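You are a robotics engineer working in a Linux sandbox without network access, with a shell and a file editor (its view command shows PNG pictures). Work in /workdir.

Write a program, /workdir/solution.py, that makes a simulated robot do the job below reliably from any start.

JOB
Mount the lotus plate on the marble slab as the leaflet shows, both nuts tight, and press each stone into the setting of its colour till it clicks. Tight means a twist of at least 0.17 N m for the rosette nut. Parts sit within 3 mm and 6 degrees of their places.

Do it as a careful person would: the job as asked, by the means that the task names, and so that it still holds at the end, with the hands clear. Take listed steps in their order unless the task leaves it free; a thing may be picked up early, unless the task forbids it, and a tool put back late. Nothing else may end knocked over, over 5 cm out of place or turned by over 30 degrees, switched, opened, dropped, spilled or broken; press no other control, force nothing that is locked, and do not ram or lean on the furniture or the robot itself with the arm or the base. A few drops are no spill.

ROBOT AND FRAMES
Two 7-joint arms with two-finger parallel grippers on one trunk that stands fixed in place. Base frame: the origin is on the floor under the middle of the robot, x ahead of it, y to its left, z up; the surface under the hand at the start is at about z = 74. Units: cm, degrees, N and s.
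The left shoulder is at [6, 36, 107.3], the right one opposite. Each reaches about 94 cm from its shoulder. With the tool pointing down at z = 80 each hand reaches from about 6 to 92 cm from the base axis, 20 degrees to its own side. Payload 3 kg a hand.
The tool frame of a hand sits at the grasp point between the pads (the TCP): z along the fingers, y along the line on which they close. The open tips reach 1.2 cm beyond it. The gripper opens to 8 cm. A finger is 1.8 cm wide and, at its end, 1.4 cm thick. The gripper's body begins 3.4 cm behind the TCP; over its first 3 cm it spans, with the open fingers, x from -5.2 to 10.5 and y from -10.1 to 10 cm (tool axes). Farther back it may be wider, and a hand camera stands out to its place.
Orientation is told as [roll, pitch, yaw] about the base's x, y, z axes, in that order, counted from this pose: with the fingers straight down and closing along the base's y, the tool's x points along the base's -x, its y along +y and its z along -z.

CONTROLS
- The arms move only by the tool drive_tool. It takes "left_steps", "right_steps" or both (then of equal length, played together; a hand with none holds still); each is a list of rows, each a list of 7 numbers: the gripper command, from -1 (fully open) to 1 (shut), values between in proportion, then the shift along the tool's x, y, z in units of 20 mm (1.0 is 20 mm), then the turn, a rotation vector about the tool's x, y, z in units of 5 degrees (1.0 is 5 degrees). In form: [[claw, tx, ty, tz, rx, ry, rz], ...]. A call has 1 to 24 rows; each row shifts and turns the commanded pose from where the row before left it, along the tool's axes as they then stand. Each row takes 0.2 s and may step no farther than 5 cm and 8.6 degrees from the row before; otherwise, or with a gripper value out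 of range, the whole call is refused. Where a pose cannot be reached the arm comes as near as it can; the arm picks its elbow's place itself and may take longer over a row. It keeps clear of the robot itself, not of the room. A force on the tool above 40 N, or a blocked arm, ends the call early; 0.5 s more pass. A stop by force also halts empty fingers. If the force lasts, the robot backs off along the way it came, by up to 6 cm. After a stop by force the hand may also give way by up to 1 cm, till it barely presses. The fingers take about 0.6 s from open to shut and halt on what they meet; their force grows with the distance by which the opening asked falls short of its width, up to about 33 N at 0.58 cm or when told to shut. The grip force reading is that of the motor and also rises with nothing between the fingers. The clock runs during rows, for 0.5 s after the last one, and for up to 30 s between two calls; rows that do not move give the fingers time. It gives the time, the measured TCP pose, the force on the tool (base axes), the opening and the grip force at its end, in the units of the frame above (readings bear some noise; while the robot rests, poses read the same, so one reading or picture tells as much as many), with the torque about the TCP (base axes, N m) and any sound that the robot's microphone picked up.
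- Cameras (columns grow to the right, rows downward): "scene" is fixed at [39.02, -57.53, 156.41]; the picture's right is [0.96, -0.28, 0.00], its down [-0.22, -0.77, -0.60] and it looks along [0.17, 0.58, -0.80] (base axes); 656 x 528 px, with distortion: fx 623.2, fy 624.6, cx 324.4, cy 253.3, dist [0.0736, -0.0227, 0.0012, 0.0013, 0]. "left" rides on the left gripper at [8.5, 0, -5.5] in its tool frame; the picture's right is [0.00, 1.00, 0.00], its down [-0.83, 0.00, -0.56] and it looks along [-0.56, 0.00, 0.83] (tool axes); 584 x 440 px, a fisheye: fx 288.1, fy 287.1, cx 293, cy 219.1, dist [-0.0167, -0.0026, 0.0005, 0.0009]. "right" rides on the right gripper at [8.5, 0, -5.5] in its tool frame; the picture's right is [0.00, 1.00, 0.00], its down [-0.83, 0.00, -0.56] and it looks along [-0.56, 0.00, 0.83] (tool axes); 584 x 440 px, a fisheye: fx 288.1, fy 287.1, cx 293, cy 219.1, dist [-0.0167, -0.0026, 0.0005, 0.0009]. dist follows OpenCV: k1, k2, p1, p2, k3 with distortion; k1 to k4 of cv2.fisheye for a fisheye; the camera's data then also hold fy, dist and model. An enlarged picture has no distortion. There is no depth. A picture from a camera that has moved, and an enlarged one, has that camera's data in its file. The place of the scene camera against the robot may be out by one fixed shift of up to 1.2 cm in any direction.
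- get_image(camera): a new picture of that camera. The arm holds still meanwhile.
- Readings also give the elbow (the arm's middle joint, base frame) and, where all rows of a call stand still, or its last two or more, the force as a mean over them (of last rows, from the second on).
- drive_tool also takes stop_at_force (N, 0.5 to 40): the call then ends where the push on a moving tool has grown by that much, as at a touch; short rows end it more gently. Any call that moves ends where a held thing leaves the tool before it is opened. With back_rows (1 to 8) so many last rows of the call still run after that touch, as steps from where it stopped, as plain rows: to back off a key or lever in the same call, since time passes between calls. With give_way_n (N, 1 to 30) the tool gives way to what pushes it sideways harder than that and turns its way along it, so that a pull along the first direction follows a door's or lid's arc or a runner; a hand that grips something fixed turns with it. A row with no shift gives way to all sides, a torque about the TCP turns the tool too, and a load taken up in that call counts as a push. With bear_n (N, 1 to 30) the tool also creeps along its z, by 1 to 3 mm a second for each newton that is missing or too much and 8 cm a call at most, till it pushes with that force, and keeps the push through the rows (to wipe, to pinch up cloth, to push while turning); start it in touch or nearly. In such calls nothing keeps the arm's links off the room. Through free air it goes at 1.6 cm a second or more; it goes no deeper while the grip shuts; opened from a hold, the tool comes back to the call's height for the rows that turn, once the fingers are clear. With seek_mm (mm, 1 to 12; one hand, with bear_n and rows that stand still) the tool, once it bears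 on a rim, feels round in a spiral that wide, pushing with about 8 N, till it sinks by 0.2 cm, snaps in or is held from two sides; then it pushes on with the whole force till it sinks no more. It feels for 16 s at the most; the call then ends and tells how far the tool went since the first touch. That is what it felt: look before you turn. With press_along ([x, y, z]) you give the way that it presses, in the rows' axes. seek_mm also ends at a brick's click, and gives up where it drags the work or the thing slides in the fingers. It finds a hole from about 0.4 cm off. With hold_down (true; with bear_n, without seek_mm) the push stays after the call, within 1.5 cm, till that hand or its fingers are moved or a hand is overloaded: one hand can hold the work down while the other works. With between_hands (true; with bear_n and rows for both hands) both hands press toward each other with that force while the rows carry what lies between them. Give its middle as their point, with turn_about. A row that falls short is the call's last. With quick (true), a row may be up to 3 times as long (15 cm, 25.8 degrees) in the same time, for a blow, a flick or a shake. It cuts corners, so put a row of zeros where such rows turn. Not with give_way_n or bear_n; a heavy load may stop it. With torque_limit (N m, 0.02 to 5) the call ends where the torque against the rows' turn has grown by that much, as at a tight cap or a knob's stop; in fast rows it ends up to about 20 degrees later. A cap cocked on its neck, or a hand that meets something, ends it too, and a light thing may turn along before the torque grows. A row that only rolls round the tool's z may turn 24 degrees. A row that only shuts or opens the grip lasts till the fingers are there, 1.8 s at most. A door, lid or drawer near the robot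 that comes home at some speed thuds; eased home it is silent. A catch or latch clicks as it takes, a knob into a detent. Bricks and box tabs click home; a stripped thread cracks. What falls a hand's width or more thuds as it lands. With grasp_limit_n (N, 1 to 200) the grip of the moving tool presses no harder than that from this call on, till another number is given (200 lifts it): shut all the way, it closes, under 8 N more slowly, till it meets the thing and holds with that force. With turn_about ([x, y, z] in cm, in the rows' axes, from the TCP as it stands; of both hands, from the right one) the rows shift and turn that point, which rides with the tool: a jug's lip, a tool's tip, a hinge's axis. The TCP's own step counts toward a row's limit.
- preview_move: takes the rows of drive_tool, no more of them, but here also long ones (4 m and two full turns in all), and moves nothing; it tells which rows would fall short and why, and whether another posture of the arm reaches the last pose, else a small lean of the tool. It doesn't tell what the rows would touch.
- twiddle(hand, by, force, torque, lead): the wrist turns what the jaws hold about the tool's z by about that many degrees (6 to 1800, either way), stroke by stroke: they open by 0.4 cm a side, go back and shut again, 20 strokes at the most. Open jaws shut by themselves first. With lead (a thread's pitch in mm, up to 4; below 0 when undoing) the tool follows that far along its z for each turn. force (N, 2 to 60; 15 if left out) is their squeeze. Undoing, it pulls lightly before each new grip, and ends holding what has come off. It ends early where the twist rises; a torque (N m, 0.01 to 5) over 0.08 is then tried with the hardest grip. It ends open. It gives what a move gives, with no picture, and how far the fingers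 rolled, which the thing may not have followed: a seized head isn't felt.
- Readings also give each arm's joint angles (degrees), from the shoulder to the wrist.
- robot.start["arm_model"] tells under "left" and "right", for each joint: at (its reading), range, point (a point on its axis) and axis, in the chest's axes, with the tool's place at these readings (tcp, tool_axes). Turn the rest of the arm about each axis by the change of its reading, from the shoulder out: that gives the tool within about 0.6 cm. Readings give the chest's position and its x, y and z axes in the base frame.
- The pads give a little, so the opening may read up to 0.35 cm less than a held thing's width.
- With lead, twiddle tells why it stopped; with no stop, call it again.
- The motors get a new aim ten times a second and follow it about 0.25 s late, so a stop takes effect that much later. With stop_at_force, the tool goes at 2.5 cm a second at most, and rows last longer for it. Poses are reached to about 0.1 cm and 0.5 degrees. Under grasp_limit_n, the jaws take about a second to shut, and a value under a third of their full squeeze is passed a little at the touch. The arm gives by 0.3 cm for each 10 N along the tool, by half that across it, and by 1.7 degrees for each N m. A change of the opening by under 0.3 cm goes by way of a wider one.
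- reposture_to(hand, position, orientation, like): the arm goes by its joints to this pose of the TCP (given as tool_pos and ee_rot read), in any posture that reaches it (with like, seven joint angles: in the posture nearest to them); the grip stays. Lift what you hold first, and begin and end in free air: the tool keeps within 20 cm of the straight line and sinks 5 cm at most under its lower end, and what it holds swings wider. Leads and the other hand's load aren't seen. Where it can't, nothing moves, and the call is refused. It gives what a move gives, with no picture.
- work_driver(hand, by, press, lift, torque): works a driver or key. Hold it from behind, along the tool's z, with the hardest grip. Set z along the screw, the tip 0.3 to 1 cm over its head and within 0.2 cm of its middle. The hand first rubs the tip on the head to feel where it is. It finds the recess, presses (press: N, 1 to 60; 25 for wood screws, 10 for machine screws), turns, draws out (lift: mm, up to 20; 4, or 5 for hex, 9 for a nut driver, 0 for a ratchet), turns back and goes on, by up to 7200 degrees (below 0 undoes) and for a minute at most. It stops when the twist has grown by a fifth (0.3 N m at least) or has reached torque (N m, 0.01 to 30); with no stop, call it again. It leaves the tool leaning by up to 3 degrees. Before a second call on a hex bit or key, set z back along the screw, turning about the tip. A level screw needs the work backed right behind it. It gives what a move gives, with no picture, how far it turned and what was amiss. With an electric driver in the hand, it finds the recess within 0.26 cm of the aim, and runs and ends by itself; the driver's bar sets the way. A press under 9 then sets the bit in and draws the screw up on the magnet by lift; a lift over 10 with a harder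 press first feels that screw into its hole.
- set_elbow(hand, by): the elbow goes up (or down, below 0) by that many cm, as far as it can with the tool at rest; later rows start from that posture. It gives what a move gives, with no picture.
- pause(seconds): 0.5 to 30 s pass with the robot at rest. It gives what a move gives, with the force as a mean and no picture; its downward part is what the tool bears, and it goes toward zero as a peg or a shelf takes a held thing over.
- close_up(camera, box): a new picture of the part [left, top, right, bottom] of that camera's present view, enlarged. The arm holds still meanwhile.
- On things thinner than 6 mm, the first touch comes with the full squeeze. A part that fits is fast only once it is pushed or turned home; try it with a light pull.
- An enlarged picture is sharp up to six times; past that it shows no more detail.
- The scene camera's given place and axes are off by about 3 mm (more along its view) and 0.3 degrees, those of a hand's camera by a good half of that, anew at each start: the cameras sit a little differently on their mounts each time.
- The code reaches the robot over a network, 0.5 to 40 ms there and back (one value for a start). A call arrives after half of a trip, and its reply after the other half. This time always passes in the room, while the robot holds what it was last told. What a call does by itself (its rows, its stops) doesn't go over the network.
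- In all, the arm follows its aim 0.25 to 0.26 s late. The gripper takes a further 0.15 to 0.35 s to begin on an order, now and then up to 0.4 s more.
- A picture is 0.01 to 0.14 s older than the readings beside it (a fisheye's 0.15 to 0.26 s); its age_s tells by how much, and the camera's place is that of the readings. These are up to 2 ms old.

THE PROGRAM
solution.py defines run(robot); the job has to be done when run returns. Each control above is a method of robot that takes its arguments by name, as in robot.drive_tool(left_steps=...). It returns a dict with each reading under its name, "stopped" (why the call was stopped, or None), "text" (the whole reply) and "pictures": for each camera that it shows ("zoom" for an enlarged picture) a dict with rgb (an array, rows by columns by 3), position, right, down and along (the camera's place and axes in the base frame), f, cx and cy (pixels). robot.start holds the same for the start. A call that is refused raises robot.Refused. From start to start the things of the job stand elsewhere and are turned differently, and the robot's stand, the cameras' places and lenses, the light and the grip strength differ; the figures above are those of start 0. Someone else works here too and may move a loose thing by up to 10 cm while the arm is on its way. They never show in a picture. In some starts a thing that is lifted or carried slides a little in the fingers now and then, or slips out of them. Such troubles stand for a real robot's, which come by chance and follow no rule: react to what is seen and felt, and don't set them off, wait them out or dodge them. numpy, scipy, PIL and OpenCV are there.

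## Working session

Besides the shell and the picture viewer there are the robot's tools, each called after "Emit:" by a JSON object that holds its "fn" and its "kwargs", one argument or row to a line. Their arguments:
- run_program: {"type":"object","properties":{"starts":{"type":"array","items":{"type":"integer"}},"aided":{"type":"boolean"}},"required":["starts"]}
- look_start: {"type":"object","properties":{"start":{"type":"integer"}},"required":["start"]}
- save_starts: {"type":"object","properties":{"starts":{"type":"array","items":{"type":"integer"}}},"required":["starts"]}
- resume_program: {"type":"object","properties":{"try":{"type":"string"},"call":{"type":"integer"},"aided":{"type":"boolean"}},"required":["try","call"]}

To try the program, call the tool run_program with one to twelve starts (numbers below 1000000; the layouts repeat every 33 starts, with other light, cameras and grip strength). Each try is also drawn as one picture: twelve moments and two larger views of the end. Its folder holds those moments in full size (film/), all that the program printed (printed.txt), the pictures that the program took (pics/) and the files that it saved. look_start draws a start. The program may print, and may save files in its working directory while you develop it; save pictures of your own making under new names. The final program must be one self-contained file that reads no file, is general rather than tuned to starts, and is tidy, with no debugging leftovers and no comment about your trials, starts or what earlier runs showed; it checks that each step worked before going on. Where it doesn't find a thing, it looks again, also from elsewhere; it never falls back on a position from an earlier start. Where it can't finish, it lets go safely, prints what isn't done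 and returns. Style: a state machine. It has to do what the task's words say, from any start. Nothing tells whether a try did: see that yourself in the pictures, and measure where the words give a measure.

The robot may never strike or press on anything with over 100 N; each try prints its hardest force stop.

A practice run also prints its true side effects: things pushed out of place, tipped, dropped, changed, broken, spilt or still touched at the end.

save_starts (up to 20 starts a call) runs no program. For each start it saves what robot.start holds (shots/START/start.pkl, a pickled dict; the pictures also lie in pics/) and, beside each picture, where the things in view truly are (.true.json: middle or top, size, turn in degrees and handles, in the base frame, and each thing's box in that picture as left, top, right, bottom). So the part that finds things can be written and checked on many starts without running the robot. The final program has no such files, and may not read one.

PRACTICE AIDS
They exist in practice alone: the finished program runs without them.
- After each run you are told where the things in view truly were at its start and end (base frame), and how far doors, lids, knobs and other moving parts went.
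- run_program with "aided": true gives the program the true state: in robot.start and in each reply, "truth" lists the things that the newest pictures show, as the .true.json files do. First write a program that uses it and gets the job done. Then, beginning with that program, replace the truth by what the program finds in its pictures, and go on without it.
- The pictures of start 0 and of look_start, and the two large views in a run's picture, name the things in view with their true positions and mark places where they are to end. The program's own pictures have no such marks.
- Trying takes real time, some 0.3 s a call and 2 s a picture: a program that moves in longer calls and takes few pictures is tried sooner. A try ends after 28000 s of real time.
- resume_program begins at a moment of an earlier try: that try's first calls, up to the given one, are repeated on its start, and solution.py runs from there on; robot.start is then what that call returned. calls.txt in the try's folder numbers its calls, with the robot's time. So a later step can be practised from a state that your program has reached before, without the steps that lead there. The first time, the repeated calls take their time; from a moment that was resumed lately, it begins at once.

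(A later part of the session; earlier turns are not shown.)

```bash
cd /workdir; cat dev/src/50_arm.py dev/src/60_plan.py; cat dev/log.py
```

```text
# ---------------------------------------------------------------------------------------------- arms

SHOULDER = {"left": np.array([6.0, 36.0, 107.3]), "right": np.array([6.0, -36.0, 107.3])}
MIDDLE_YAW = {"left": -45.0, "right": 45.0}     # of the tool against the arm's bearing, last joint at its middle
YAW_RANGE = 152.0
WRIST_BACK, WRIST_OFFSET, WRIST_REACH = 21.0, 8.8, 70.8
TIP = 1.22                                      # how far the fingers reach beyond the TCP
PAD_HALF_WIDTH = 0.9
MAX_SLANT = 60.0


def slant_cost(slant):
    return (slant / 35) ** 2


def finger_points(gap):
    across = np.linspace(-PAD_HALF_WIDTH, PAD_HALF_WIDTH, 5)
    finger = [grid(across, np.linspace(0, 1.4, 4), [TIP])]
    for z, thickness in ((0.6, 1.5), (0.0, 1.7), (-1.0, 2.15), (-2.1, 2.6), (-3.2, 2.6)):
        finger += [grid(across[::2], [0, thickness], [z]), grid(across[::4], [thickness / 2], [z])]
    finger = np.vstack(finger) + [0, gap / 2, 0]
    return finger, finger * [1, -1, 1]


def hand_points(gap, load=()):
    """Points on the hand in the tool's frame, and the room that each must be given."""
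    ring = np.arange(10) * np.pi / 5
    body = np.vstack([
        grid([-2.1, 0, 2.1], np.linspace(-10.3, 10.3, 13), [-3.4]),
        grid([-3.1, 3.1], np.linspace(-10.3, 10.3, 5), [-6.0, -9.5]),
        grid([-5.2], [-1.6, 0, 1.6], [-4.2, -8.2]), grid([-3.0], [-1.6, 1.6], [-4.2]),
        grid([9.4], [-2.3, 0, 2.3], [-4.7]), grid([11.0], [-2.3, 0, 2.3], [-7.0]), grid([5.0, 7.3], [-2.3, 2.3], [-6.0]),
        *[np.column_stack([4.5 * np.cos(ring), 4.5 * np.sin(ring), 0 * ring + z]) for z in (-11.0, -15.0)]])
    points = np.vstack([*finger_points(gap), np.reshape(load, (-1, 3)), body])
    return points, np.r_[np.zeros(len(points) - len(body)), np.full(len(body), 0.35)]


def wrist_of(side, tool):
    """The middle of the wrist for a pose of the tool."""
    back = tool.p - WRIST_BACK * tool.axis
    home = SHOULDER[side] - back
    return back + WRIST_OFFSET * unit(home - (home * tool.axis).sum(-1, keepdims=True) * tool.axis)


def angles_of(side, tool):
    """Yaw, pitch and roll of the tool, and how far the yaw is from the middle of the last joint's range."""
    roll, pitch, yaw = Rotation.from_matrix(tool.R @ FINGERS_DOWN).as_euler("xyz", degrees=True).T
    out = tool.p - SHOULDER[side]
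    middle = np.degrees(np.arctan2(out[..., 1], out[..., 0])) + MIDDLE_YAW[side]
    twist = wrap(yaw - middle)
    return np.stack([middle + twist, pitch, roll], -1), twist


def spare_reach(side, tool):
    """How much farther the arm could stretch; below zero where it cannot take the pose."""
    spare = WRIST_REACH - np.linalg.norm(wrist_of(side, tool) - SHOULDER[side], axis=-1)
    return np.where(np.abs(angles_of(side, tool)[1]) > YAW_RANGE, -1.0, spare)


def glide(side, stops, step, degrees):
    """Poses along straight legs through the stops, with a halt at each corner."""
    places, angles = [stops[0].p], [angles_of(side, stops[0])[0]]
    for stop in stops[1:]:
        shift, change = stop.p - places[-1], angles_of(side, stop)[0] - angles[-1]
        count = int(max(np.linalg.norm(shift) / step, np.abs(change).sum() / degrees)) + 1
        shares = np.minimum(np.arange(1, count + 1 + (stop is not stops[-1])) / count, 1)[:, None]
        places += list(places[-1] + shares * shift)
        angles += list(angles[-1] + shares * change)
    return Pose(places, hand_turn(*np.array(angles).T))


class Arm:
    """One arm with its gripper and camera."""

    def __init__(self, robot, side, world):
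        self.robot, self.side, self.world = robot, side, world
        self.reply = robot.start
        self.opening = 8.0
        self.load = ()
        self.mount, self.grey = np.zeros(6), np.full(3, 85.0)
        self.sounds = []
        self.lens = robot.start["pictures"].get(side) or robot.get_image(camera=side)["pictures"][side]
        self.eye = self.pose.inverse() @ camera_pose(self.lens)
        self.rest = Pose([35.0, 1.25 * SHOULDER[side][1], 105.0], FINGERS_DOWN)

    def reading(self, name):
        return np.array(self.reply[f"{self.side}_{name}"], float)

    @property
    def pose(self):
        return Pose(self.reading("tool_pos"), hand_turn(*self.reading("ee_rot")[::-1]))

    @property
    def gap(self):
        return float(self.reading("finger_gap"))

    def rows(self, path):
        steps = path[:-1].inverse() @ path[1:]
        turns = Rotation.from_matrix(steps.R).as_rotvec(degrees=True)
        return np.column_stack([np.full(len(turns), 1 - self.opening / 4), steps.p / 2, turns / 5]).tolist()

    def play(self, rows, **options):
        """Runs the rows; returns why they were stopped, if they were."""
        for first in range(0, len(rows), 24):
            self.reply = self.robot.drive_tool(**{f"{self.side}_steps": rows[first:first + 24]}, **options)
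            self.sounds += [self.reply["heard"]] if self.reply.get("heard") else []
            if self.reply["stopped"]:
                return self.reply["stopped"]
        return None

    def slide(self, goal, step=2.0, **options):
        return self.play(self.rows(glide(self.side, [self.pose, goal], step, 8.0)), **options)

    def settle(self, goal, within=0.05):
        """Corrects the pose till the tool is measured to be at the goal."""
        for _ in range(5):
            error = self.pose.inverse() @ goal
            if np.linalg.norm(error.p) < within and Rotation.from_matrix(error.R).magnitude() < 0.012:
                return
            if self.slide(goal):
                raise Setback("the hand was stopped")

    def roll(self, degrees, step=24.0, **options):
        """Turns the hand about its fingers' direction."""
        count = int(np.ceil(abs(degrees) / step))
        return self.play([[1 - self.opening / 4, 0, 0, 0, 0, 0, degrees / count / 5]] * count, **options)

    def set_opening(self, opening):
        if abs(opening - self.opening) > 0.02:
            self.opening = float(min(opening, 8.0))
            self.play([[1 - self.opening / 4, 0, 0, 0, 0, 0, 0]] * 2)

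    def shut(self, width, force=200):
        """Closes the fingers; tells whether they hold something of this width."""
        self.opening = 0.0
        self.play([[1, 0, 0, 0, 0, 0, 0]] * 2, grasp_limit_n=force)
        return self.holds(width)

    def holds(self, width):
        return self.opening == 0 and -0.4 < self.gap - width < 0.3

    def twist(self, readings):
        """The mean torque against a roll of the hand."""
        total = 0.0
        for _ in range(readings):
            self.reply = self.robot.pause(seconds=0.5)
            total -= self.reading("moment") @ self.pose.axis
        return total / readings

    def upward(self, tool=None):
        """The most upward direction that lies between the pads."""
        closing = (tool or self.pose).R[:, 1]
        return unit(UP - closing[2] * closing)

    def rise(self, height):
        return self.slide(self.pose.shifted(height * self.upward()), 1.0)

    def clearances(self, tools, gap=None, load=None, skip=()):
        """For each of these poses, how far the points of the hand, its load and the wrist are from anything."""
        gap = max(self.opening, self.gap) if gap is None else gap
        points, margins = hand_points(gap, self.load if load is None else load)
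        hand = self.world.distance(tools(points), skip, 2.0) - margins
        return np.column_stack([hand, self.world.distance(wrist_of(self.side, tools), skip, 10.0) - 8.0])

    def room(self, tools, **options):
        return self.clearances(tools, **options).min(-1)

    def awkwardness(self, tools):
        twist = angles_of(self.side, tools)[1]
        spare = spare_reach(self.side, tools)
        return np.maximum(np.abs(twist) - 120, 0) / 30 + np.maximum(4 - spare, 0) / 4 + 2 * np.maximum(0.5 - spare, 0)

    def costs(self, tools, gap, load=(), skip=()):
        """How crowded, slanted and awkward each of these poses is; infinite where the hand cannot be."""
        costs = np.full(len(tools.p), np.inf)
        slant = 180 - tools.tilt
        fit = np.flatnonzero(slant < MAX_SLANT)
        fit = fit[spare_reach(self.side, tools[fit]) > -0.5] if len(fit) else fit
        if len(fit):
            clear = self.clearances(tools[fit], gap, load, skip)
            crowding = np.exp(-clear / 0.25).sum(-1) / 12 + 0.15 / np.maximum(clear.min(-1), 0.05)
            costs[fit] = np.where(clear.min(-1) > 0.08, crowding + slant_cost(slant[fit]) + self.awkwardness(tools[fit]), np.inf)
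        return costs

    def can_follow(self, stops):
        """Asks the robot whether the arm can go through these poses from where it is."""
        path = glide(self.side, [self.pose] + list(stops), 100.0, 60.0)
        rows = [row for row in self.rows(path) if np.abs(row[1:]).max() > 1e-6]
        return not rows or "fall short" not in self.robot.preview_move(**{f"{self.side}_steps": rows[:24]})["text"]

    def routes(self, start, goal):
        """Lists of stops that lead from start to goal in free air, the low and short ones first."""
        ends = self.room(Pose([start.p, goal.p], [start.R, goal.R]))
        wanted = min(1.0, ends.min() - 0.15)
        for rise, retreat in ((None, 0), (0, 0), (2.5, 0), (5, 0), (5, 5), (9, 3), (9, 10), (15, 8), (15, 18), (22, 18)):
            stops = [goal]
            if rise is not None:
                level = max(max(start.p[2], goal.p[2]), min(start.p[2], goal.p[2]) + rise)
                stops = [Pose([end.p[0] - retreat * (end.p[0] > 58), end.p[1], level], end.R) for end in (start, goal)] + stops
            path = glide(self.side, [start] + stops, 1.5, 7.0)
            if spare_reach(self.side, path[1:-1]).min(initial=0) >= min(0, spare_reach(self.side, start), spare_reach(self.side, goal)) - 0.3 \
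                    and self.room(path).min() >= wanted:
                yield stops

    def go(self, goal, then=()):
        """Travels to the goal through free air; returns False, unmoved, where no way leads there and on to `then`."""
        for stops in itertools.islice(self.routes(self.pose, goal), 3):
            if self.can_follow(stops + list(then)):
                stopped = self.play(self.rows(glide(self.side, [self.pose] + stops, 3.0 if len(self.load) else 4.5, 8.0)))
                if stopped:
                    raise Setback(f"the {self.side} hand was stopped on its way: {stopped}")
                return True
        return False

    def park(self):
        """Goes to the resting pose, by the joints if no straight way leads there."""
        if np.linalg.norm(self.pose.p - self.rest.p) > 3 and not self.go(self.rest):
            self.slide(self.pose.shifted([-4.0, 0, max(92 - self.pose.p[2], 0)]))
            self.reply = self.robot.reposture_to(hand=self.side, position=self.rest.p.tolist(), orientation=[0, 0, 0],
                                                 like=list(self.robot.start[f"{self.side}_joint angles"]))

    def picture(self, target, radius):
        """An enlarged picture of a ball about the target, once the hand has come to rest."""
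        self.reply = self.robot.pause(seconds=0.5)
        q = (self.pose @ self.eye).local(target)
        middle = [self.lens["cx"], self.lens["cy"]] + self.lens["f"] * unit(q[:2]) * np.arctan2(np.hypot(*q[:2]), q[2])
        half = max(self.lens["f"] * np.arctan(radius / np.linalg.norm(q)), 48)
        size = np.array(self.lens["rgb"].shape[1::-1]) - 1
        half = min(half, size.min() / 2)
        middle = np.clip(middle, half, size - half)
        box = np.round(np.r_[middle - half, middle + half]).astype(int).tolist()
        fingers = [self.pose(finger + 0.08 * np.sign(finger - finger.mean(0)) * [1, 0, 1]) for finger in finger_points(self.gap)]
        return Picture(self.robot.close_up(camera=self.side, box=box)["pictures"]["zoom"], self.mount, self.grey, fingers)

    def viewpoints(self, target, distance, off_axis=(10.0, 34.0)):
        """Free poses whose camera has the target in sight, and the directions from the target to the camera."""
        yaw, pitch, off = grid(range(0, 360, 15), (-25, -12, 0, 10, 20, 34, 45), np.radians(off_axis)).T
        seen_at = self.eye.p + distance * np.column_stack([-np.sin(off), 0 * off, np.cos(off)])
        tools = Pose(target, hand_turn(yaw, pitch)) @ Pose(-seen_at)
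        tools = tools[spare_reach(self.side, tools) > 1.0]
        tools = tools[self.room(tools, gap=8.0) > 1.2]
        sight = unit(tools(self.eye.p) - target)
        free = self.world.distance(target + sight[:, None] * np.arange(2.0, 9.0)[:, None], ["unseen"]).min(-1, initial=1) > 0.3
        return tools[free], sight[free]

    def effort(self, tools):
        """A rough measure of the way to these poses."""
        turning = np.abs(angles_of(self.side, tools)[0] - angles_of(self.side, self.pose)[0]).sum(-1)
        return turning / 180 + np.linalg.norm(tools.p - self.pose.p, axis=-1) / 60


# ---------------------------------------------------------------------------------------------- ways to grip

SPINS = Pose(R=turn(np.arange(0, 360, 10)))
SKEWED_SPINS = Pose(R=turn(np.arange(0, 360, 10)[:, None], 0, (-14, -7, 7, 14))).flat()
SET_DOWN_PITCHES = np.arange(-33, 58, 3)
BOSS = Shape([(0, 1.66, BRASS), (1.6, 1.66, BRASS), (1.6, 0, BRASS)], 1.55)
BOSS_MIDDLE = Pose([0, 0, BOSS.height / 2])
RELEASE = 0.45      # how much the fingers open to let go


@dataclass
class Holds:
    """Ways to have a body between the pads: its poses in the tool's frame, the finger gaps, and how poor each hold is."""
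    poses: Pose
    widths: np.ndarray
    costs: np.ndarray

    def __getitem__(self, index):
        return Holds(self.poses[index], self.widths[index], self.costs[index])

    def fingertips(self, shape):
        """How high above the body's bottom the fingers end."""
        return self.poses.inverse()(grid([-PAD_HALF_WIDTH, PAD_HALF_WIDTH], [0], [TIP]))[..., 2].min(-1) + shape.height / 2


def contact(shape, poses):
    """The length of the body's wall that lies well within the pads."""
    wall = poses(grid([0], [0], np.linspace(0.1, shape.grip_top, 60) - shape.height / 2))
    on_pad = (np.abs(wall[..., 0]) < PAD_HALF_WIDTH - 0.1) & (wall[..., 2] < TIP - 0.08) & (wall[..., 2] > -0.6)
    return on_pad.mean(-1) * (shape.grip_top - 0.1)


@functools.cache
def ways_to_hold(shape):
    """By the wall, at any lean; and by the two ends."""
    lean, aside, depth = grid(range(-180, 180, 6), (-0.8, -0.4, 0, 0.4, 0.8), np.arange(-0.7, 0.75, 0.1)).T
    by_wall = Pose(np.c_[aside, 0 * aside, TIP - depth], hand_turn(0, lean).swapaxes(-1, -2)) \
        @ Pose([0, 0, (shape.height - shape.grip_top - 0.1) / 2])
    length = contact(shape, by_wall)
    by_wall, wall_costs = by_wall[length > 0.25], (0.6 / np.maximum(length, 0.1) + 0.4 * np.abs(aside))[length > 0.25]
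    aside, depth = grid((-0.6, -0.3, 0, 0.3, 0.6), (0.15, 0.3, 0.5)).T
    by_ends = Pose(np.c_[aside, 0 * aside, TIP - depth], turn(0, 0, 90))
    by_ends = Pose(np.tile(by_ends.p, (2, 1)), np.vstack([by_ends.R, by_ends.R @ turn(0, 180)]))
    return Holds(Pose(np.vstack([by_wall.p, by_ends.p]), np.vstack([by_wall.R, by_ends.R])),
                 np.r_[np.full(len(wall_costs), 2 * shape.radius + 0.04), np.full(len(by_ends.p), shape.height + 0.04)],
                 np.r_[wall_costs, np.tile(1.5 + np.abs(aside) - depth, 2)])


def set_down_costs(shape, poses):
    """For each hold and each of the hand's pitches: how far from standing upright the part is left when let go."""
    tools = Pose(R=hand_turn(0, SET_DOWN_PITCHES))
    points, margins = hand_points(2 * shape.radius + 1)
    parts = tools[None] @ poses[:, None]
    clear = (tools(points)[..., 2] - margins).min(-1) - (parts.p[..., 2] - shape.depth(parts.axis))
    tilt = parts.tilt
    last_lying = 102 if shape is SHAPES["nut"] else 112
    outcome = np.select([tilt < 29, (tilt > 68) & (tilt < last_lying), tilt > 140],
                        [(tilt / 18) ** 2, 7 + np.abs(tilt - 90) / 15, 14 + (180 - tilt) / 15], np.inf)
    return np.where(clear > 0.12, outcome + slant_cost(SET_DOWN_PITCHES) / 2 + 0.15 / np.maximum(clear, 0.1), np.inf)


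@dataclass
class Grip:
    """A planned pick."""
    cost: float
    arm: Arm
    tool: Pose
    hold: Pose
    width: float
    opening: float


def plan_grips(arms, bodies, holds, skip, shunned, onward=None, spare=0.45):
    """The best picks of a body that may be taken to be at any of these poses.

    `onward` gives the cost of delivering it with an arm and some holds; `shunned` are tool poses that have failed;
    the fingers open by at least `spare` more than the body's width.
    """
    tools = bodies[None] @ holds.poses.inverse()[:, None]
    slant = 180 - tools.tilt
    bounds = holds.costs + np.where(slant < MAX_SLANT, slant_cost(slant), np.inf).min(1)
    order = np.argsort(bounds)[:np.isfinite(bounds).sum()]
    grips, batch = [], 800 // len(bodies.p)
    for first in range(0, len(order), batch):
        if len(grips) > 400 or (len(grips) > 20 and bounds[order[first]] > min(grip.cost for grip in grips) - 0.8):
            break
        chunk = order[first:first + batch]
        for arm, width in itertools.product(arms, np.unique(holds.widths[chunk])):
            some = chunk[holds.widths[chunk] == width]
            picks = tools[some].flat()
            tight = arm.costs(picks, width + spare, skip=skip) + 1.0
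            free = np.flatnonzero(np.isfinite(tight))
            if not len(free):
                continue
            wide = arm.costs(picks[free], width + spare + 0.55, skip=skip)
            used, which = np.unique(some[free // len(bodies.p)], return_inverse=True)
            costs = np.minimum(tight[free], wide) + 0.3 * arm.effort(picks[free]) + holds.costs[used][which]
            costs += onward(arm, holds[used])[which] if onward else 0
            for failed in shunned:
                alike = np.exp(-(np.linalg.norm(picks[free].R - failed.R, axis=(1, 2)) / 0.7) ** 2)
                costs += 3 * alike * (np.linalg.norm(failed.p - bodies.p[0]) < 3.5)
            grips += [Grip(cost, arm, picks[k], holds.poses[hold], width, width + spare + 0.55 * roomy)
                      for cost, k, hold, roomy in zip(costs, free, used[which], wide < tight[free]) if np.isfinite(cost)]
    unlike = []
    for grip in sorted(grips, key=lambda grip: grip.cost):
        if all(grip.arm is not other.arm or np.linalg.norm(grip.tool.R - other.tool.R) > 0.3 for other in unlike):
            unlike.append(grip)
    return unlike[:10]


def delivery_costs(arm, seats, holds, skip=()):
    """The tool's poses that bring the body to each of the seats with each of the holds, and their costs."""
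    tools = seats[None] @ holds.poses.inverse()[:, None]
    return tools, arm.costs(tools.flat(), holds.widths.max() + RELEASE, skip=skip).reshape(tools.p.shape[:-1])


import time as _t
np.set_printoptions(suppress=True, linewidth=200)
def _wrap(name):
    f = getattr(Job, name)
    @functools.wraps(f)
    def g(self):
        a = self.arm; t = _t.process_time()
        print(f"> {name} {self.todo[:1]} {a.side[0]} t={a.reply['time']:.0f} cpu={t:.0f}")
        r = f(self)
        if name in ('plan_pick', 'locate_plate') and r == self.pick and self.grips:
            g = self.grips[0]; p = self.part
            print('    plan', p and (p.kind, p.pose.p.round(2).tolist(), round(p.pose.tilt)), self.destination.__name__, g.arm.side, round(g.cost, 1), angles_of(g.arm.side, g.tool)[0].round(), g.hold.p.round(2), round(g.opening - g.width, 2))
        if name == 'survey':
            print('    parts', [(p.kind, *p.pose.p[:2].round().tolist(), round(p.pose.tilt)) for p in self.world.parts])
        if name == 'measure_slab':
            print('    slab', self.world.slab.p.round(2), round(self.world.slab.yaw, 2), round(self.world.slab.tilt, 1), [a.mount.round(2) for a in self.arms.values()])
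        return r
    setattr(Job, name, g)
for _n in 'survey measure_slab locate_plate locate_part search plan_pick pick set_down mount_plate start_nut run_down tighten press_stone push_home confirm_stone recover find_slab_again give_up check finish'.split():
    _wrap(_n)
```

```bash
cd /workdir; awk 'NR<=150' runs/016_start12/printed.txt | cut -c1-220
```

```text
> survey ['plate'] l t=0 cpu=1
    parts [('nut', 47.0, 6.0, 0), ('nut', 53.0, 7.0, 0), ('pink', 81.0, 0.0, 3), ('white', 82.0, -3.0, 3), ('yellow', 81.0, -24.0, 20), ('green', 80.0, -14.0, 8), ('purple', 78.0, -8.0, 6), ('blue', 65.0, -15.0, 7), ('bl
> measure_slab ['plate'] r t=36 cpu=27
    slab [66.07  0.06 77.4 ] -90.05 0.0 [array([-0.09, -0.01,  0.08,  0.  ,  0.17,  0.09]), array([ 0.22, -0.05, -0.17, -0.04,  0.06,  0.11])]
> locate_plate ['plate'] l t=107 cpu=30
    plan None mount_plate left 3.0 [-100.   -0.    0.] [0.   0.   1.54] 1.1
> pick ['plate'] l t=114 cpu=31
> mount_plate ['plate'] l t=127 cpu=31
    plate in hand [-0.04 -0.05  0.02] [-0.39 -0.05  0.1 ] 0.73
    plate down 0.01 [ 0.6 -0.1 -2. ]
> locate_plate ['plate'] l t=137 cpu=31
> locate_part ['nut'] l t=143 cpu=32
> plan_pick ['nut'] l t=149 cpu=35
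    plan ('nut', [47.02, 5.71, 74.9], 0) start_nut left 2.0 [-196.    0.    0.] [0.   0.   0.86] 1.0
> pick ['nut'] l t=149 cpu=36
> start_nut ['nut'] l t=164 cpu=36
    hold nut [ 0.04 -0.    0.02] 5.07 15.2 15.0
    nut touch 0.12 [-0.1  0.   0. ] 216
> run_down ['nut'] l t=184 cpu=37
    stroke 216 432 False [-0.02 -0.03  0.  ] [-5.1 -2.6  0.3] 2.46
    stroke 216 649 False [0.02 0.06 0.  ] [ 1.4 -2.8 -0.3] 2.44
    stroke 216 865 False [0.01 0.01 0.  ] [-4.1  0.1  0.2] 2.47
    stroke 216 1081 False [0.   0.07 0.01] [-3.4  0.2  0.3] 2.43
    stroke 216 1297 False [ 0.02 -0.04  0.05] [-4.   1.7 -0.9] 2.43
    stroke 216 1513 False [-0.01 -0.03 -0.03] [-5.2 -0.1  0.1] 2.45
    stroke 216 1729 False [ 0.06  0.08 -0.02] [-3.4 -0.7  0.8] 2.45
    stroke 216 1945 False [ 0.02  0.04 -0.03] [-3.8 -0.8  0.1] 2.46
    stroke 216 2162 False [-0.04  0.02  0.01] [-3.1 -1.6  0.4] 2.43
    stroke 215 2377 True [-0.04  0.   -0.03] [ 0.6 -0.2 -0.5] 2.41
> tighten ['nut'] l t=279 cpu=37
    twists [0.01, 0.01, 0.02, 0.07, 0.01, 0.02, 0.08, 0.04, 0.09, 0.15, 0.19, 0.2, 0.24, 0.17, 0.16, 0.16, 0.12, 0.02, -0.02, -0.02, -0.01, -0.19, -0.17, -0.05, 0.11, 0.22, 0.17, 0.16, 0.11, 0.09] 2.51
    nut seat [-0.05  0.08 -0.  ]
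> locate_part ['nut'] l t=478 cpu=38
> plan_pick ['nut'] l t=484 cpu=42
    plan ('nut', [52.89, 7.37, 76.1], 0) start_nut left 2.1 [-148.   -0.    0.] [0.   0.   0.86] 1.0
> pick ['nut'] l t=484 cpu=43
> start_nut ['nut'] l t=499 cpu=43
    hold nut [0.06 0.01 0.02] 6.15 15.7 15.2
    nut touch 0.48 [-0.3 -2.  -0.3] 216
> run_down ['nut'] l t=520 cpu=44
    stroke 216 432 False [-0.03 -0.01 -0.01] [-0.7  0.5  0. ] 2.55
    stroke 217 649 False [-0.03  0.03 -0.02] [-1.8 -0.5  0.4] 2.51
    stroke 217 865 False [ 0.01  0.   -0.02] [-2.8 -0.4 -0.4] 2.54
    stroke 217 1082 False [-0.02 -0.06  0.02] [1.6 2.6 0.3] 2.57
    stroke 217 1299 False [-0.02  0.03 -0.02] [-2.4 -1.1 -0.4] 2.53
    stroke 217 1516 False [-0.04 -0.03  0.  ] [ 2.6 -0.9 -0.2] 2.55
    stroke 216 1732 False [-0.04  0.01 -0.02] [ 0.2  0.  -1.2] 2.55
    stroke 216 1948 False [ 0.    0.03 -0.02] [-1.1 -1.1  0.4] 2.52
    stroke 216 2164 False [ 0.01  0.   -0.04] [ 0.  -0.4 -0.2] 2.54
    stroke 23 2224 True [-0.05  0.04  0.02] [0.6 0.1 0.7] 2.44
> tighten ['nut'] l t=616 cpu=44
    twists [0.07, -0.01, 0.06, 0.17, 0.11, 0.26] 2.48
    nut seat [-0.08  0.01 -0.  ]
> locate_part ['red'] l t=670 cpu=45
> plan_pick ['red'] r t=681 cpu=47
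    plan ('red', [47.87, -6.92, 75.33], 0) press_stone right 2.6 [-0.  0. -0.] [0.   0.   1.43] 1.0
> pick ['red'] r t=681 cpu=48
> press_stone ['red'] r t=693 cpu=48
    hold red [-0.22  0.04  0.25] 1.82 15.1 14.3
> press_stone ['red'] r t=696 cpu=48
    hold red [ 0.06  0.06 -0.04] -0.59 16.6 15.9
    plate [-0.05  0.09  0.  ]
    push red [-0.22  0.02 -0.74] [-0.1 -0.4  0.7] []
    seek red [-0.25 -0.05  0.27] [-0.3  0.1  0.4] ['snap'] stopped in row 3 (right hand): it sank and bears again, or is held from two sides; the commanded pose is now the measured one
> confirm_stone ['red'] r t=711 cpu=49
    seat red 0.03 2.2
> locate_part ['teal'] r t=714 cpu=49
> plan_pick ['teal'] r t=721 cpu=51
    plan ('teal', [75.01, -21.31, 76.04], 0) press_stone right 2.8 [90. -6. -0.] [-0.02  0.    1.15] 1.0
> pick ['teal'] r t=721 cpu=52
> press_stone ['teal'] r t=734 cpu=52
    hold teal [-1.15 -0.04  1.15] 13.41 4.6 3.6
> press_stone ['teal'] r t=737 cpu=52
    hold teal [-0.   -0.03  0.03] 0.18 5.9 5.6
    plate [-0.04  0.03  0.  ]
    push teal [ 0.05 -0.03  0.26] [-0.3  0.4  1.7] []
    seek teal [ 0.71 -0.33  0.36] [-3.  -9.   8.7] [] None
> push_home ['teal'] r t=767 cpu=53
    fingertip teal [-0.28 -0.08 -0.09] []
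> confirm_stone ['teal'] r t=775 cpu=53
    seat teal -0.71 2.2
> locate_part ['black'] r t=779 cpu=53
> locate_part ['black'] r t=789 cpu=56
> plan_pick ['black'] r t=797 cpu=58
    plan ('black', [77.1, -27.21, 76.04], 0) press_stone right 2.9 [70.  0. -0.] [0.   0.   1.15] 1.0
> pick ['black'] r t=797 cpu=59
> press_stone ['black'] r t=809 cpu=59
    hold black [-0.19 -0.05  0.2 ] 2.54 3.7 3.5
    plate [0.04 0.   0.  ]
    push black [ 0.02  0.06 -0.01] [-1.4  0.  -1.1] ['snap']
> confirm_stone ['black'] r t=824 cpu=59
    seat black -0.05 1.9
> locate_part ['white'] r t=828 cpu=60
> plan_pick ['white'] r t=838 cpu=64
    plan ('white', [82.1, -3.21, 76.04], 0) press_stone right 5.0 [-10. -18.  -0.] [0.75 0.   1.16] 1.0
> pick ['white'] r t=838 cpu=66
pick: the fingers met something on their way down
> recover ['white'] r t=851 cpu=66
> locate_part ['white'] r t=852 cpu=66
> plan_pick ['white'] r t=871 cpu=70
    plan ('white', [82.12, -3.2, 76.04], 0) press_stone right 5.6 [160.  30.   0.] [-0.72  0.    1.17] 1.0
> pick ['white'] r t=871 cpu=72
> press_stone ['white'] r t=893 cpu=73
    hold white [-8.1  -0.32  6.93] 24.83 0.6 -2.6
> press_stone ['white'] r t=897 cpu=73
    hold white [ 0.15 -0.35 -0.13] -1.75 1.5 0.1
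> press_stone ['white'] r t=900 cpu=74
    hold white [ 0.56 -0.26 -0.52] -3.07 1.8 0.6
> press_stone ['white'] r t=902 cpu=74
    hold white [-2.13 -0.39  1.79] 3.95 0.9 -0.5
> press_stone ['white'] r t=904 cpu=74
    hold white [ 0.66 -0.35 -0.56] -0.95 2.3 0.8
> press_stone ['white'] r t=906 cpu=75
    hold white [-0.01 -0.32  0.04] 0.79 1.9 0.8
> press_stone ['white'] r t=908 cpu=75
    hold white [-0.01 -0.38 -0.02] -0.07 1.9 0.1
> press_stone ['white'] r t=911 cpu=76
    hold white [ 0.07 -0.31 -0.06] -0.34 1.9 0.8
> press_stone ['white'] r t=913 cpu=76
    hold white [ 0.39 -0.31 -0.34] -1.15 2.1 0.7
> press_stone ['white'] r t=915 cpu=76
    hold white [-0.09 -0.33  0.13] 0.67 1.6 0.4
> press_stone ['white'] r t=917 cpu=77
    hold white [-0.05 -0.32 -0.  ] 0.07 2.0 0.5
> press_stone ['white'] r t=919 cpu=77
    hold white [ 0.33 -0.35 -0.22] -0.6 2.0 0.7
> press_stone ['white'] r t=921 cpu=77
    hold white [-1.11 -0.36  0.92] 1.74 1.3 0.0
> press_stone ['white'] r t=923 cpu=77
    hold white [ 0.81 -0.36 -0.69] -1.35 2.3 0.6
> press_stone ['white'] r t=925 cpu=78
    hold white [ 0.07 -0.34 -0.05] 0.35 2.2 0.9
> press_stone ['white'] r t=928 cpu=78
    hold white [-0.66 -0.38  0.55] 0.85 1.7 0.3
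> press_stone ['white'] r t=930 cpu=78
    hold white [-0.83 -0.37  0.64] 0.79 1.6 0.1
> press_stone ['white'] r t=932 cpu=78
    hold white [ 0.27 -0.38 -0.19] -0.15 1.8 0.4
> press_stone ['white'] r t=934 cpu=79
    hold white [ 1.3  -0.3  -1.09] -2.69 2.6 1.2
> press_stone ['white'] r t=936 cpu=79
    hold white [-0.53 -0.35  0.44] 2.52 1.3 -0.1
> press_stone ['white'] r t=938 cpu=79
    hold white [-0.06 -0.31  0.02] -1.86 2.3 1.1
> press_stone ['white'] r t=940 cpu=80
    hold white [-0.19 -0.35  0.16] 1.13 1.9 0.5
> press_stone ['white'] r t=942 cpu=80
    hold white [ 0.04 -0.36 -0.02] 0.15 1.8 0.4
> press_stone ['white'] r t=944 cpu=80
    hold white [ 0.06 -0.34 -0.03] 0.37 1.6 0.4
```

View /workdir/runs/016_start12/film.png

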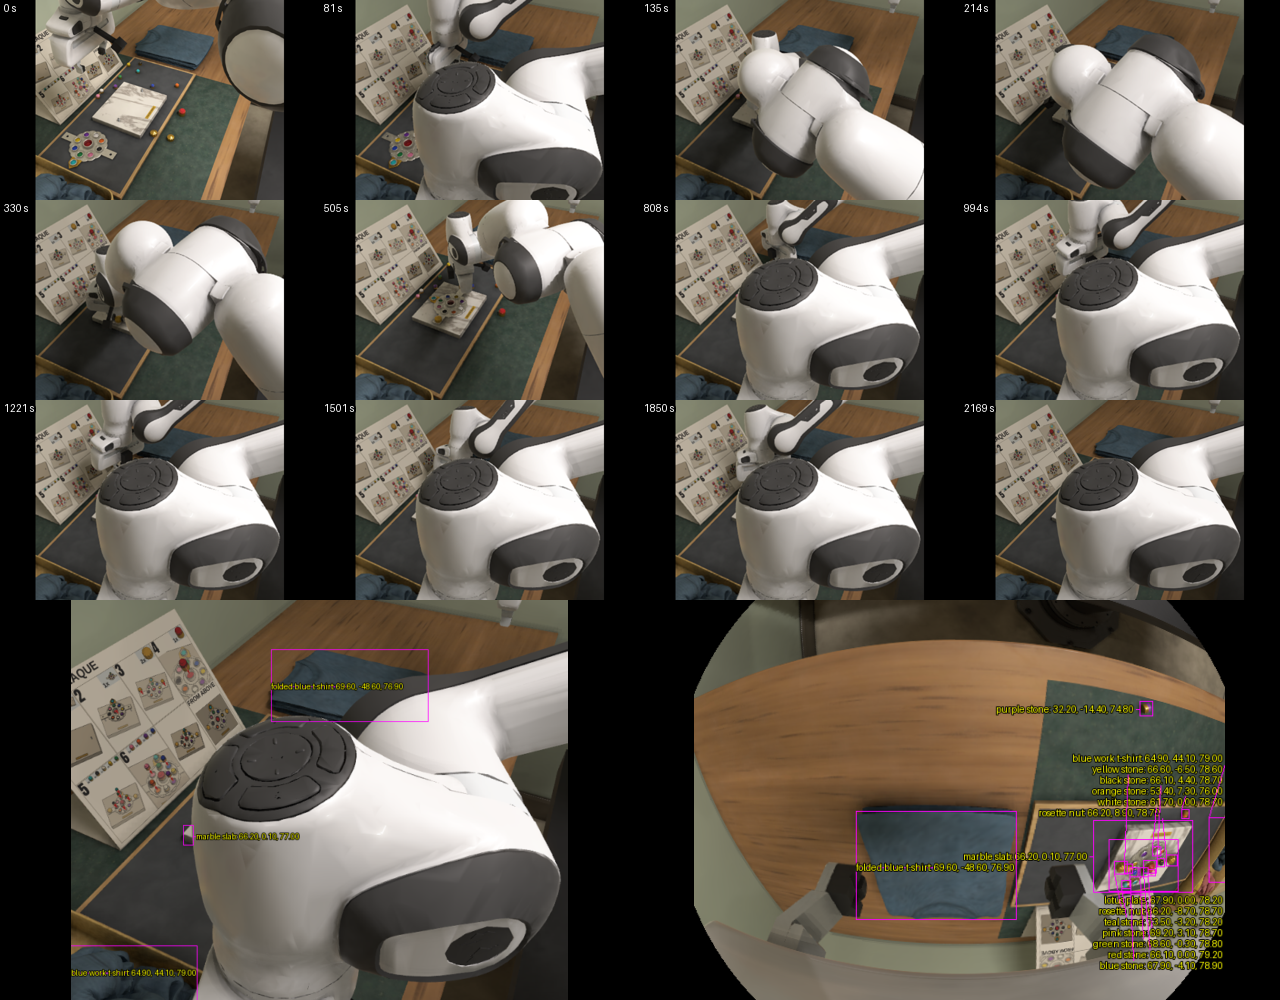

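```bash
cd /workdir; awk 'NR>150' runs/016_start12/printed.txt | grep -v "^> press_stone" | awk '/hold /{c++; if(c>2) next} !/hold /{c=0} {print}' | cut -c1-200 | head -190; ls runs/016_start12/pics | wc -l; ls runs/016_start12/pics | head; head -30 runs/016_start12/calls.txt | cut -c1-200
```

```text
    hold white [-0.21 -0.37  0.19] 0.21 1.8 0.6
    hold white [ 0.62 -0.32 -0.59] -1.53 2.1 0.4
    plate [-0.03  0.06 -0.  ]
    push white [-0.23 -0.    0.2 ] [-0.1 -0.3 -0.8] []
    seek white [-5.73  0.22  4.56] [ 1.4  1.  -0.2] [] stopped in row 3 (right hand): it sank and bears again, or is held from two sides; the commanded pose is now the measured one
> push_home ['white'] r t=1452 cpu=169
    fingertip white [ 0.03  0.   -0.04] ['snap']
> confirm_stone ['white'] r t=1461 cpu=169
    seat white 0.05 1.9
> locate_part ['yellow'] r t=1465 cpu=170
> plan_pick ['yellow'] r t=1471 cpu=172
    plan ('yellow', [81.4, -23.93, 76.04], 0) press_stone right 3.3 [40. -6. -0.] [-0.02  0.    1.15] 1.0
> pick ['yellow'] r t=1471 cpu=174
    hold yellow [-1.29 -0.06  1.21] 14.53 4.5 3.0
    hold yellow [ 0.47 -0.06 -0.33] -3.32 6.0 5.1
    plate [-0.04 -0.05  0.  ]
    push yellow [0.06 0.06 0.11] [-0.9  0.3  2.1] []
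    seek yellow [ 0.19 -0.08  0.11] [-0.9  3.5  4.8] [] None
> push_home ['yellow'] r t=1528 cpu=175
    fingertip yellow [-0.11  0.01  0.9 ] []
> confirm_stone ['yellow'] r t=1536 cpu=175
    seat yellow -0.88 2.4
> locate_part ['green'] r t=1540 cpu=176
> plan_pick ['green'] r t=1546 cpu=178
    plan ('green', [80.1, -14.3, 76.04], 0) press_stone right 3.1 [19. -6. -0.] [-0.02  0.    1.15] 1.0
> pick ['green'] r t=1546 cpu=179
    hold green [-1.11 -0.02  1.15] 14.15 4.6 3.4
    hold green [-0.01  0.01  0.01] -1.18 5.8 5.6
    plate [0.03 0.04 0.  ]
    push green [0.17 0.06 0.23] [ 0.2 -1.4  0.8] []
    seek green [ 0.7  -0.25  0.19] [ 0.7 -0.3  0. ] [] stopped in row 3 (right hand): it sank and bears again, or is held from two sides; the commanded pose is now the measured one
> push_home ['green'] r t=1587 cpu=180
    fingertip green [0.02 0.04 0.63] []
> confirm_stone ['green'] r t=1596 cpu=180
    seat green -0.83 2.1
> locate_part ['pink'] r t=1601 cpu=180
> plan_pick ['pink'] r t=1614 cpu=182
    plan ('pink', [81.51, 0.2, 76.04], 0) press_stone right 5.1 [ 30. -18.   0.] [-0.05  0.    1.26] 1.0
> pick ['pink'] r t=1614 cpu=184
    hold pink [-0.28  0.05  0.27] 3.1 5.6 5.3
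    hold pink [-0.2   0.06  0.23] 3.96 5.8 5.4
    plate [ 0.05 -0.03  0.  ]
    push pink [-0.13  0.04 -0.23] [-0.5 -0.7  0.9] []
    seek pink [-0.48 -0.07  0.48] [1.2 0.1 0.8] ['snap'] stopped in row 3 (right hand): it sank and bears again, or is held from two sides; the commanded pose is now the measured one
> confirm_stone ['pink'] r t=1651 cpu=185
    seat pink -0.15 2.3
> locate_part ['orange'] r t=1656 cpu=185
> plan_pick ['orange'] r t=1661 cpu=187
    plan ('orange', [55.44, -19.78, 76.04], 0) press_stone right 3.0 [-40.   0.   0.] [0.   0.   1.15] 1.0
> pick ['orange'] r t=1661 cpu=188
    hold orange [-1.37 -0.04  1.34] 15.87 4.5 2.8
    hold orange [0.06 0.03 0.  ] -0.5 6.6 5.8
    plate [0.03 0.04 0.  ]
    push orange [ 0.15 -0.04  0.3 ] [-0.2 -0.9  0.1] []
    seek orange [ 1.24 -0.49  0.81] [1.7 0.7 7.4] [] None
> push_home ['orange'] r t=1705 cpu=189
    fingertip orange [-0.06  0.14  0.7 ] []
> confirm_stone ['orange'] r t=1713 cpu=189
    seat orange -0.89 2.1
> locate_part ['purple'] r t=1716 cpu=190
> plan_pick ['purple'] r t=1726 cpu=191
    plan ('purple', [78.41, -8.03, 76.04], 0) press_stone right 3.4 [-0. -6. -0.] [-0.02  0.    1.15] 1.0
> pick ['purple'] r t=1726 cpu=194
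    hold purple [-0.91  0.05  1.01] 13.51 4.8 2.9
    hold purple [ 0.   -0.02 -0.01] -0.41 6.2 6.1
    plate [-0.06 -0.    0.  ]
    push purple [ 0.19 -0.07  0.11] [ 0.6 -0.7  2.1] []
    seek purple [0.39 0.25 0.11] [-3.1 -5.2  9.5] [] None
> push_home ['purple'] r t=1776 cpu=195
    fingertip purple [-0.01 -0.14  0.7 ] []
> confirm_stone ['purple'] r t=1785 cpu=195
    seat purple -0.86 2.1
> locate_part ['blue'] r t=1788 cpu=195
> plan_pick ['blue'] r t=1793 cpu=197
    plan ('blue', [64.53, -14.96, 76.04], 0) press_stone right 3.0 [30. -0.  0.] [0.   0.   1.15] 1.0
> pick ['blue'] r t=1793 cpu=198
    hold blue [-1.15 -0.03  1.26] 13.6 4.3 2.6
    hold blue [ 1.2  -0.12 -1.11] -12.29 7.4 4.7
    plate [-0.04 -0.01  0.  ]
    push blue [0.04 0.2  0.27] [ 0.1  0.2 -1. ] []
    seek blue [0.07 0.27 0.48] [-3.  -1.9  8.7] [] None
> push_home ['blue'] r t=2152 cpu=232
    fingertip blue [-0.03 -0.02  0.77] []
> confirm_stone ['blue'] r t=2160 cpu=232
    seat blue -0.99 1.8
> check [] r t=2164 cpu=233
check: there is no free view of the place
> recover [] r t=2164 cpu=233
> check [] r t=2164 cpu=233
check: there is no free view of the place
> recover [] r t=2164 cpu=233
> check [] r t=2164 cpu=233
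check: there is no free view of the place
> recover [] r t=2164 cpu=233
> check [] r t=2164 cpu=233
check: there is no free view of the place
> recover [] r t=2164 cpu=233
> check [] r t=2164 cpu=233
check: there is no free view of the place
> recover [] r t=2164 cpu=234
> check [] r t=2164 cpu=234
check: there is no free view of the place
> recover [] r t=2164 cpu=234
> check [] r t=2164 cpu=234
check: there is no free view of the place
> recover [] r t=2164 cpu=234
> check [] r t=2164 cpu=234
check: there is no free view of the place
> recover [] r t=2164 cpu=234
> check [] r t=2164 cpu=234
check: there is no free view of the place
> recover [] r t=2164 cpu=234
> give_up [] r t=2164 cpu=234
> finish [] r t=2164 cpu=234
The plate is mounted, both nuts are tight and all stones are set.
868
000_left.json
000_left.png
000_right.json
000_right.png
000_scene.json
000_scene.png
006_zoom.json
006_zoom.png
011_zoom.json
011_zoom.png
1 0.1 s preview_move
2 2.2 s drive_tool
3 2.2 s preview_move
4 3.3 s drive_tool
5 4.3 s pause
6 4.3 s close_up
7 4.3 s preview_move
8 9.6 s drive_tool
9 10.6 s pause
10 10.6 s close_up
11 10.6 s preview_move
12 13.1 s drive_tool
13 14.1 s pause
14 14.1 s close_up
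15 14.2 s preview_move
16 19.5 s drive_tool
17 21.0 s drive_tool
18 21.0 s preview_move
19 24.4 s drive_tool
20 25.5 s pause
21 25.5 s close_up
22 25.5 s preview_move
23 28.0 s drive_tool
24 29.0 s pause
25 29.0 s close_up
26 29.1 s preview_move
27 35.0 s drive_tool
28 36.0 s pause
29 36.0 s close_up
30 61.1 s preview_move
```

```bash
cd /workdir; cat dev/mont.py dev/dat.py dev/fake.py dev/v2.py; cat dev/src/25_edges.py
```

```text
import sys,cv2,numpy as np
def mont(files,cols,out,scale=1.0,labels=None):
    ims=[cv2.imread(f) if isinstance(f,str) else f for f in files]
    h=max(i.shape[0] for i in ims); w=max(i.shape[1] for i in ims)
    rows=(len(ims)+cols-1)//cols
    M=np.zeros((rows*h,cols*w,3),np.uint8)
    for k,i in enumerate(ims):
        r,c=divmod(k,cols); M[r*h:r*h+i.shape[0],c*w:c*w+i.shape[1]]=i
        if labels: cv2.putText(M,str(labels[k]),(c*w+4,r*h+20),0,0.7,(0,255,255),2)
    if scale!=1: M=cv2.resize(M,None,fx=scale,fy=scale,interpolation=cv2.INTER_AREA if scale<1 else cv2.INTER_CUBIC)
    cv2.imwrite(out,M)
if __name__=='__main__':
    mont(sys.argv[4:],int(sys.argv[2]),sys.argv[1],float(sys.argv[3]))
import sys,glob,pickle,cv2,numpy as np
sys.path[:0]=['/workdir','/workdir/dev']
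from mont import mont
np.set_printoptions(suppress=True,precision=2,linewidth=200)
def load(s):
    f=sorted(glob.glob(f'/workdir/runs/*_start{s}/data.pkl'))[0]
    d=pickle.load(open(f,'rb'))
    for p in d['pics']: p['pic']['rgb']=cv2.imdecode(p['pic']['rgb'],1)
    return d
def have(): return sorted({int(f.split('start')[1].split('/')[0]) for f in glob.glob('/workdir/runs/*/data.pkl')})
def B(im): return np.ascontiguousarray(im[:,:,::-1])
import solution as S
from solution import Pose,turn,unit,UP
def pics(d,tag,side=None):
    d.setdefault('mount',{k:np.zeros(6) for k in('left','right')}); d.setdefault('grey',{k:np.full(3,85.) for k in('left','right')})
    return [S.Picture(p['pic'],d['mount'][p['side']],d['grey'][p['side']],[Pose(*p['tool'])(f+0.08*np.sign(f-f.mean(0))*[1,0,1]) for f in S.finger_points(8)]) for p in d['pics'] if p['tag']==tag and side in(None,p['side'])]
def by(d,n): return [t for t in d['truth'] if t['name']==n]
def ortho(pic,frame,xr,yr,res,img=None):
    X,Y=np.meshgrid(np.arange(*xr,res),np.arange(*yr,res),indexing='ij')
    px=pic.pixels(frame(np.stack([X,Y,0*X],-1)))
    return pic.sample(pic.rgb if img is None else img,px),pic.shows(px)
def full(s):
    d=load(s); c=pickle.load(open(f'/workdir/dev/cache/{s}.pkl','rb'))
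    for k,v in c.items(): d[k]=Pose(*v) if isinstance(v,tuple) else v
    d['parts']=[]
    raw=[p for p in d['pics'] if p['tag']=='part']; P=pics(d,'part')
    for i in range(0,len(raw),2):
        t=raw[i]['part']; d['parts'].append((t['name'].split()[0].replace('rosette','nut'),t,P[i:i+2]))
    return d
import numpy as np
from truth import *
from scipy.spatial.transform import Rotation as Rot
R0=np.diag([-1.,1,-1])
class Fake:
    class Refused(Exception): pass
    def __init__(s,n):
        s.start=start(n); s.T=truth(n); s.st={k:v for k,v in s.start.items() if k!='pictures'}; s.st['pictures']={}; s.calls=0
    def pose(s,h): return np.array(s.st[h+'_tool_pos'],float),Rot.from_euler('xyz',s.st[h+'_ee_rot'],degrees=True).as_matrix()@R0
    def drive_tool(s,**k):
        s.calls+=1
        for h in('left','right'):
            rows=k.get(h+'_steps')
            if not rows: continue
            assert len(rows)<=24
            p,R=s.pose(h)
            for r in rows:
                r=np.array(r); assert np.linalg.norm(r[1:4])*2<=5.001 and (np.linalg.norm(r[4:])*5<=8.6 or np.abs(r[1:6]).max()==0),r
                p=p+R@r[1:4]*2; R=R@Rot.from_rotvec(r[4:]*5,degrees=True).as_matrix(); s.st['time']+=0.2
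            s.st=dict(s.st); s.st[h+'_tool_pos']=list(p); s.st[h+'_ee_rot']=list(Rot.from_matrix(R@R0).as_euler('xyz',degrees=True)); s.st[h+'_finger_gap']=4*(1-r[0])
        s.st['stopped']=None; s.st['time']+=0.5
        return s.st
    def preview_move(s,**k): return dict(text='every row is in reach')
    def close_up(s,camera,box):
        p,R=s.pose(camera)
        z=dict(rgb=np.zeros((584,584,3),np.uint8),position=p+R@[8.5,0,-5.5],right=R[:,1],down=R@[-.8267,0,-.5627],along=R@[-.5627,0,.8267],f=1000,cx=292,cy=292)
        return dict(s.st,pictures=dict(zoom=z),truth=s.T)
    def pause(s,seconds): return s.st
from dat import *
def overlay(p,k,pose,half=130):
    im=B(p.rgb).copy(); sh=S.SHAPES[k]
    pts=np.array([[*xy, h - sh.height / 2] for h, r, _ in sh.profile for xy in S.circle((0, 0), r, 48)[0]])
    px=p.pixels(pose(pts)); cv2.polylines(im,[cv2.convexHull(np.int32(px*16))],True,(255,0,255),1,cv2.LINE_AA,4)
    a=p.pixels(pose([[0,0,sh.height/2]]))[0]; cv2.circle(im,tuple(np.int32(a)),3,(0,0,255),-1)
    c=np.clip(np.int32(p.pixels(pose.p)),half,584-half); return im[c[1]-half:c[1]+half,c[0]-half:c[0]+half]
if __name__=='__main__':
    ims=[];L=[]
    for s in (70,71,72,76,98,66):
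        d=full(s); F=pickle.load(open(f'cache/fit{s}.pkl','rb'))
        for (k,t,P),f in zip(d['parts'],F):
            if k=='nut':
                for p in P: ims.append(overlay(p,k,Pose(*f))); L.append(f"{s} {t['tilt']}")
    mont(ims,6,'../view/a.png',1.15,L)

# ---------------------------------------------------------------------------------------------- exact poses from edges

FLAT, BRINK, UPRIGHT = range(3)     # a border of colours; the top of a wall; the flank of a round post


def edges(outline, height, contrast, kind=FLAT):
    """Rows of point, outward normal, the change of colour going outward, and the kind of edge."""
    points, normals = outline
    ones = np.ones((len(points), 1))
    return np.hstack([points, height * ones, normals, 0 * ones, ones * unit(np.array(contrast, float)), kind * ones])


BOARD_EDGES = edges(rectangle(*(BOARD_SIZE[:2] - 1.8), 1.0), 0, (1, 0, -1))
SLAB_EDGES = np.vstack([
    edges(rectangle(*(SLAB_SIZE[:2] - 0.08), 0.8), -0.19, (-1, -1, -1), BRINK),
    edges(rectangle(*LABEL_SIZE, 0.25), 0, (-1, -0.3, 1.3)) + np.r_[0, LABEL_Y, np.zeros(8)],
    *[edges(circle((x, 0), STUD_RADIUS, 24), z, (1, 1, 1), UPRIGHT) for x in (-STUD_X, STUD_X) for z in (0.5, 0.7, 0.9, 1.1)]])
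ABSORBS = dict(red=(0, 1, 1), teal=(1, 0, 0), black=(1, 1, 1), yellow=(0, 0, 1), green=(2, 0, 1),
               pink=(0, 1, 0), orange=(0, 1, 2), purple=(0, 1, 0), blue=(1, 1, 0))


def plate_edges(filled=()):
    """The coloured mouths of the empty settings."""
    return np.vstack([edges(circle(SETTINGS[name], 1.345 if name == "red" else 0.85, 32), 1.46 if name == "red" else 0.69, lacks)
                      for name, lacks in ABSORBS.items() if name not in filled])


def fit_edges(model, pose, pictures, reach, firmness=0.0, calibrate=False):
    """Moves the pose till the model's edges lie on those of the pictures; returns it and the share that fits.

    Edges are sought up to `reach` from where they are expected. `firmness` holds each of the six freedoms
    to the pose given. With `calibrate` the mount of the pictures' camera is found as well.
    """
    points, normals, contrast, kind = model[:, :3], model[:, 3:6], model[:, 6:9], model[:, 9]
    tangents = np.where(kind[:, None] == UPRIGHT, UP, np.cross(normals, UP))
    offsets = np.linspace(-1, 1, 41)
    step = np.r_[np.zeros(6), pictures[0].mount if calibrate else []]
    firmness = np.r_[np.broadcast_to(firmness, 6), [8, 8, 3, 8, 8, 8] if calibrate else []]

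    def cameras(step):
        return [picture.told.nudged(step[6:] if calibrate else picture.mount) for picture in pictures]

    def misses(step):
        placed = pose.nudged(step[:6])(points)
        return np.concatenate([((picture.pixels(placed[used], camera) - marks) * across).sum(-1)
                               for picture, camera, (used, marks, across) in zip(pictures, cameras(step), found)])

    for span in np.geomspace(reach, 0.1, 4):
        now, found = pose.nudged(step[:6]), []
        for picture, camera in zip(pictures, cameras(step)):
            pixels = picture.pixels(now(points[:, None] + span * offsets[:, None] * normals[:, None]), camera)
            slope = (np.gradient(picture.sample(picture.balanced(0.9), pixels), axis=1) * contrast[:, None]).sum(-1)
            peak = slope.argmax(1)
            sight = now.local(camera.p) - points
            facing = (normals * unit(sight * [1, 1, 0])).sum(-1)
            flank = (np.abs(facing) < 0.13) & (angle_between(sight, UP) > 15)
            used = picture.shows(pixels).all(1) & np.choose(kind.astype(int), [True, facing < 0, flank])
            weights = np.maximum(slope - 0.7 * slope.max(1, keepdims=True), 1e-9) * (np.abs(np.arange(41) - peak[:, None]) < 9)
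            marks = (pixels * weights[..., None]).sum(1) / weights.sum(1, keepdims=True)
            along = picture.pixels(now(points + 0.01 * tangents), camera) - pixels[:, 20]
            found.append((used, marks[used], unit(along[used, ::-1] * [1, -1])))
        if sum(used.sum() for used, _, _ in found) < 15:
            return pose, 0.0
        scale = 0.3 + 3 * span

        def residuals(step):
            miss = misses(step)
            return np.r_[np.sign(miss) * scale * np.sqrt(np.log1p((miss / scale) ** 2)), firmness * step, 1e-3 * step]

        step = least_squares(residuals, step, x_scale=np.tile([0.1, 0.1, 0.1, 1, 1, 1], len(step) // 6), max_nfev=40).x
    if calibrate:
        pictures[0].mount[:] = step[6:]
    return pose.nudged(step[:6]), np.mean(np.abs(misses(step)) < 0.8)


LEVEL = (0, 0, 1e3, 1e3, 1e3, 0)    # firmness that keeps a thing on its plane


def fit_resting(model, pose, pictures, reach, planes, calibrate=False):
    """Like fit_edges, but a thing found to lie on one of the planes is then measured as lying exactly on it."""
    pose, share = fit_edges(model, pose, pictures, reach, (0, 0, 1, 0.3, 0.3, 0), calibrate)
    for plane in planes:
        local = plane.inverse() @ pose
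        if abs(local.p[2]) < 0.25 and angle_between(local.axis, UP) < 1.2:
            return fit_edges(model, plane @ Pose(local.p * [1, 1, 0], turn(local.yaw)), pictures, 0.2, LEVEL, calibrate)
    return pose, share
```

```bash
cd /workdir; cat runs/016_start12/pics/006_zoom.json; echo; python3 - <<'E'
import re
T={}
for l in open('runs/016_start12/calls.txt'):
    a=l.split(); T[int(a[0])]=(float(a[1]),a[3])
import glob
P=sorted(int(f.split('/')[-1].split('_')[0]) for f in glob.glob('runs/016_start12/pics/*_zoom.png'))
print([(p,T[p][0]) for p in P if T[p][0]<900 and T[p][0]>100])
print([(p,T[p][0]) for p in P if T[p][0]>1440 and T[p][0]<1830])
E
```

```text
{"position": [56.51, 17.81, 109.18], "right": [0.0004, 1.0, -0.0028], "down": [0.9686, 0.0004, 0.2486], "along": [0.2486, -0.0027, -0.9686], "f": 405.7, "cx": 285.2, "cy": 466.7, "age_s": 0.238}Traceback (most recent call last):
  File "<stdin>", line 7, in <module>
KeyError: 2353
```

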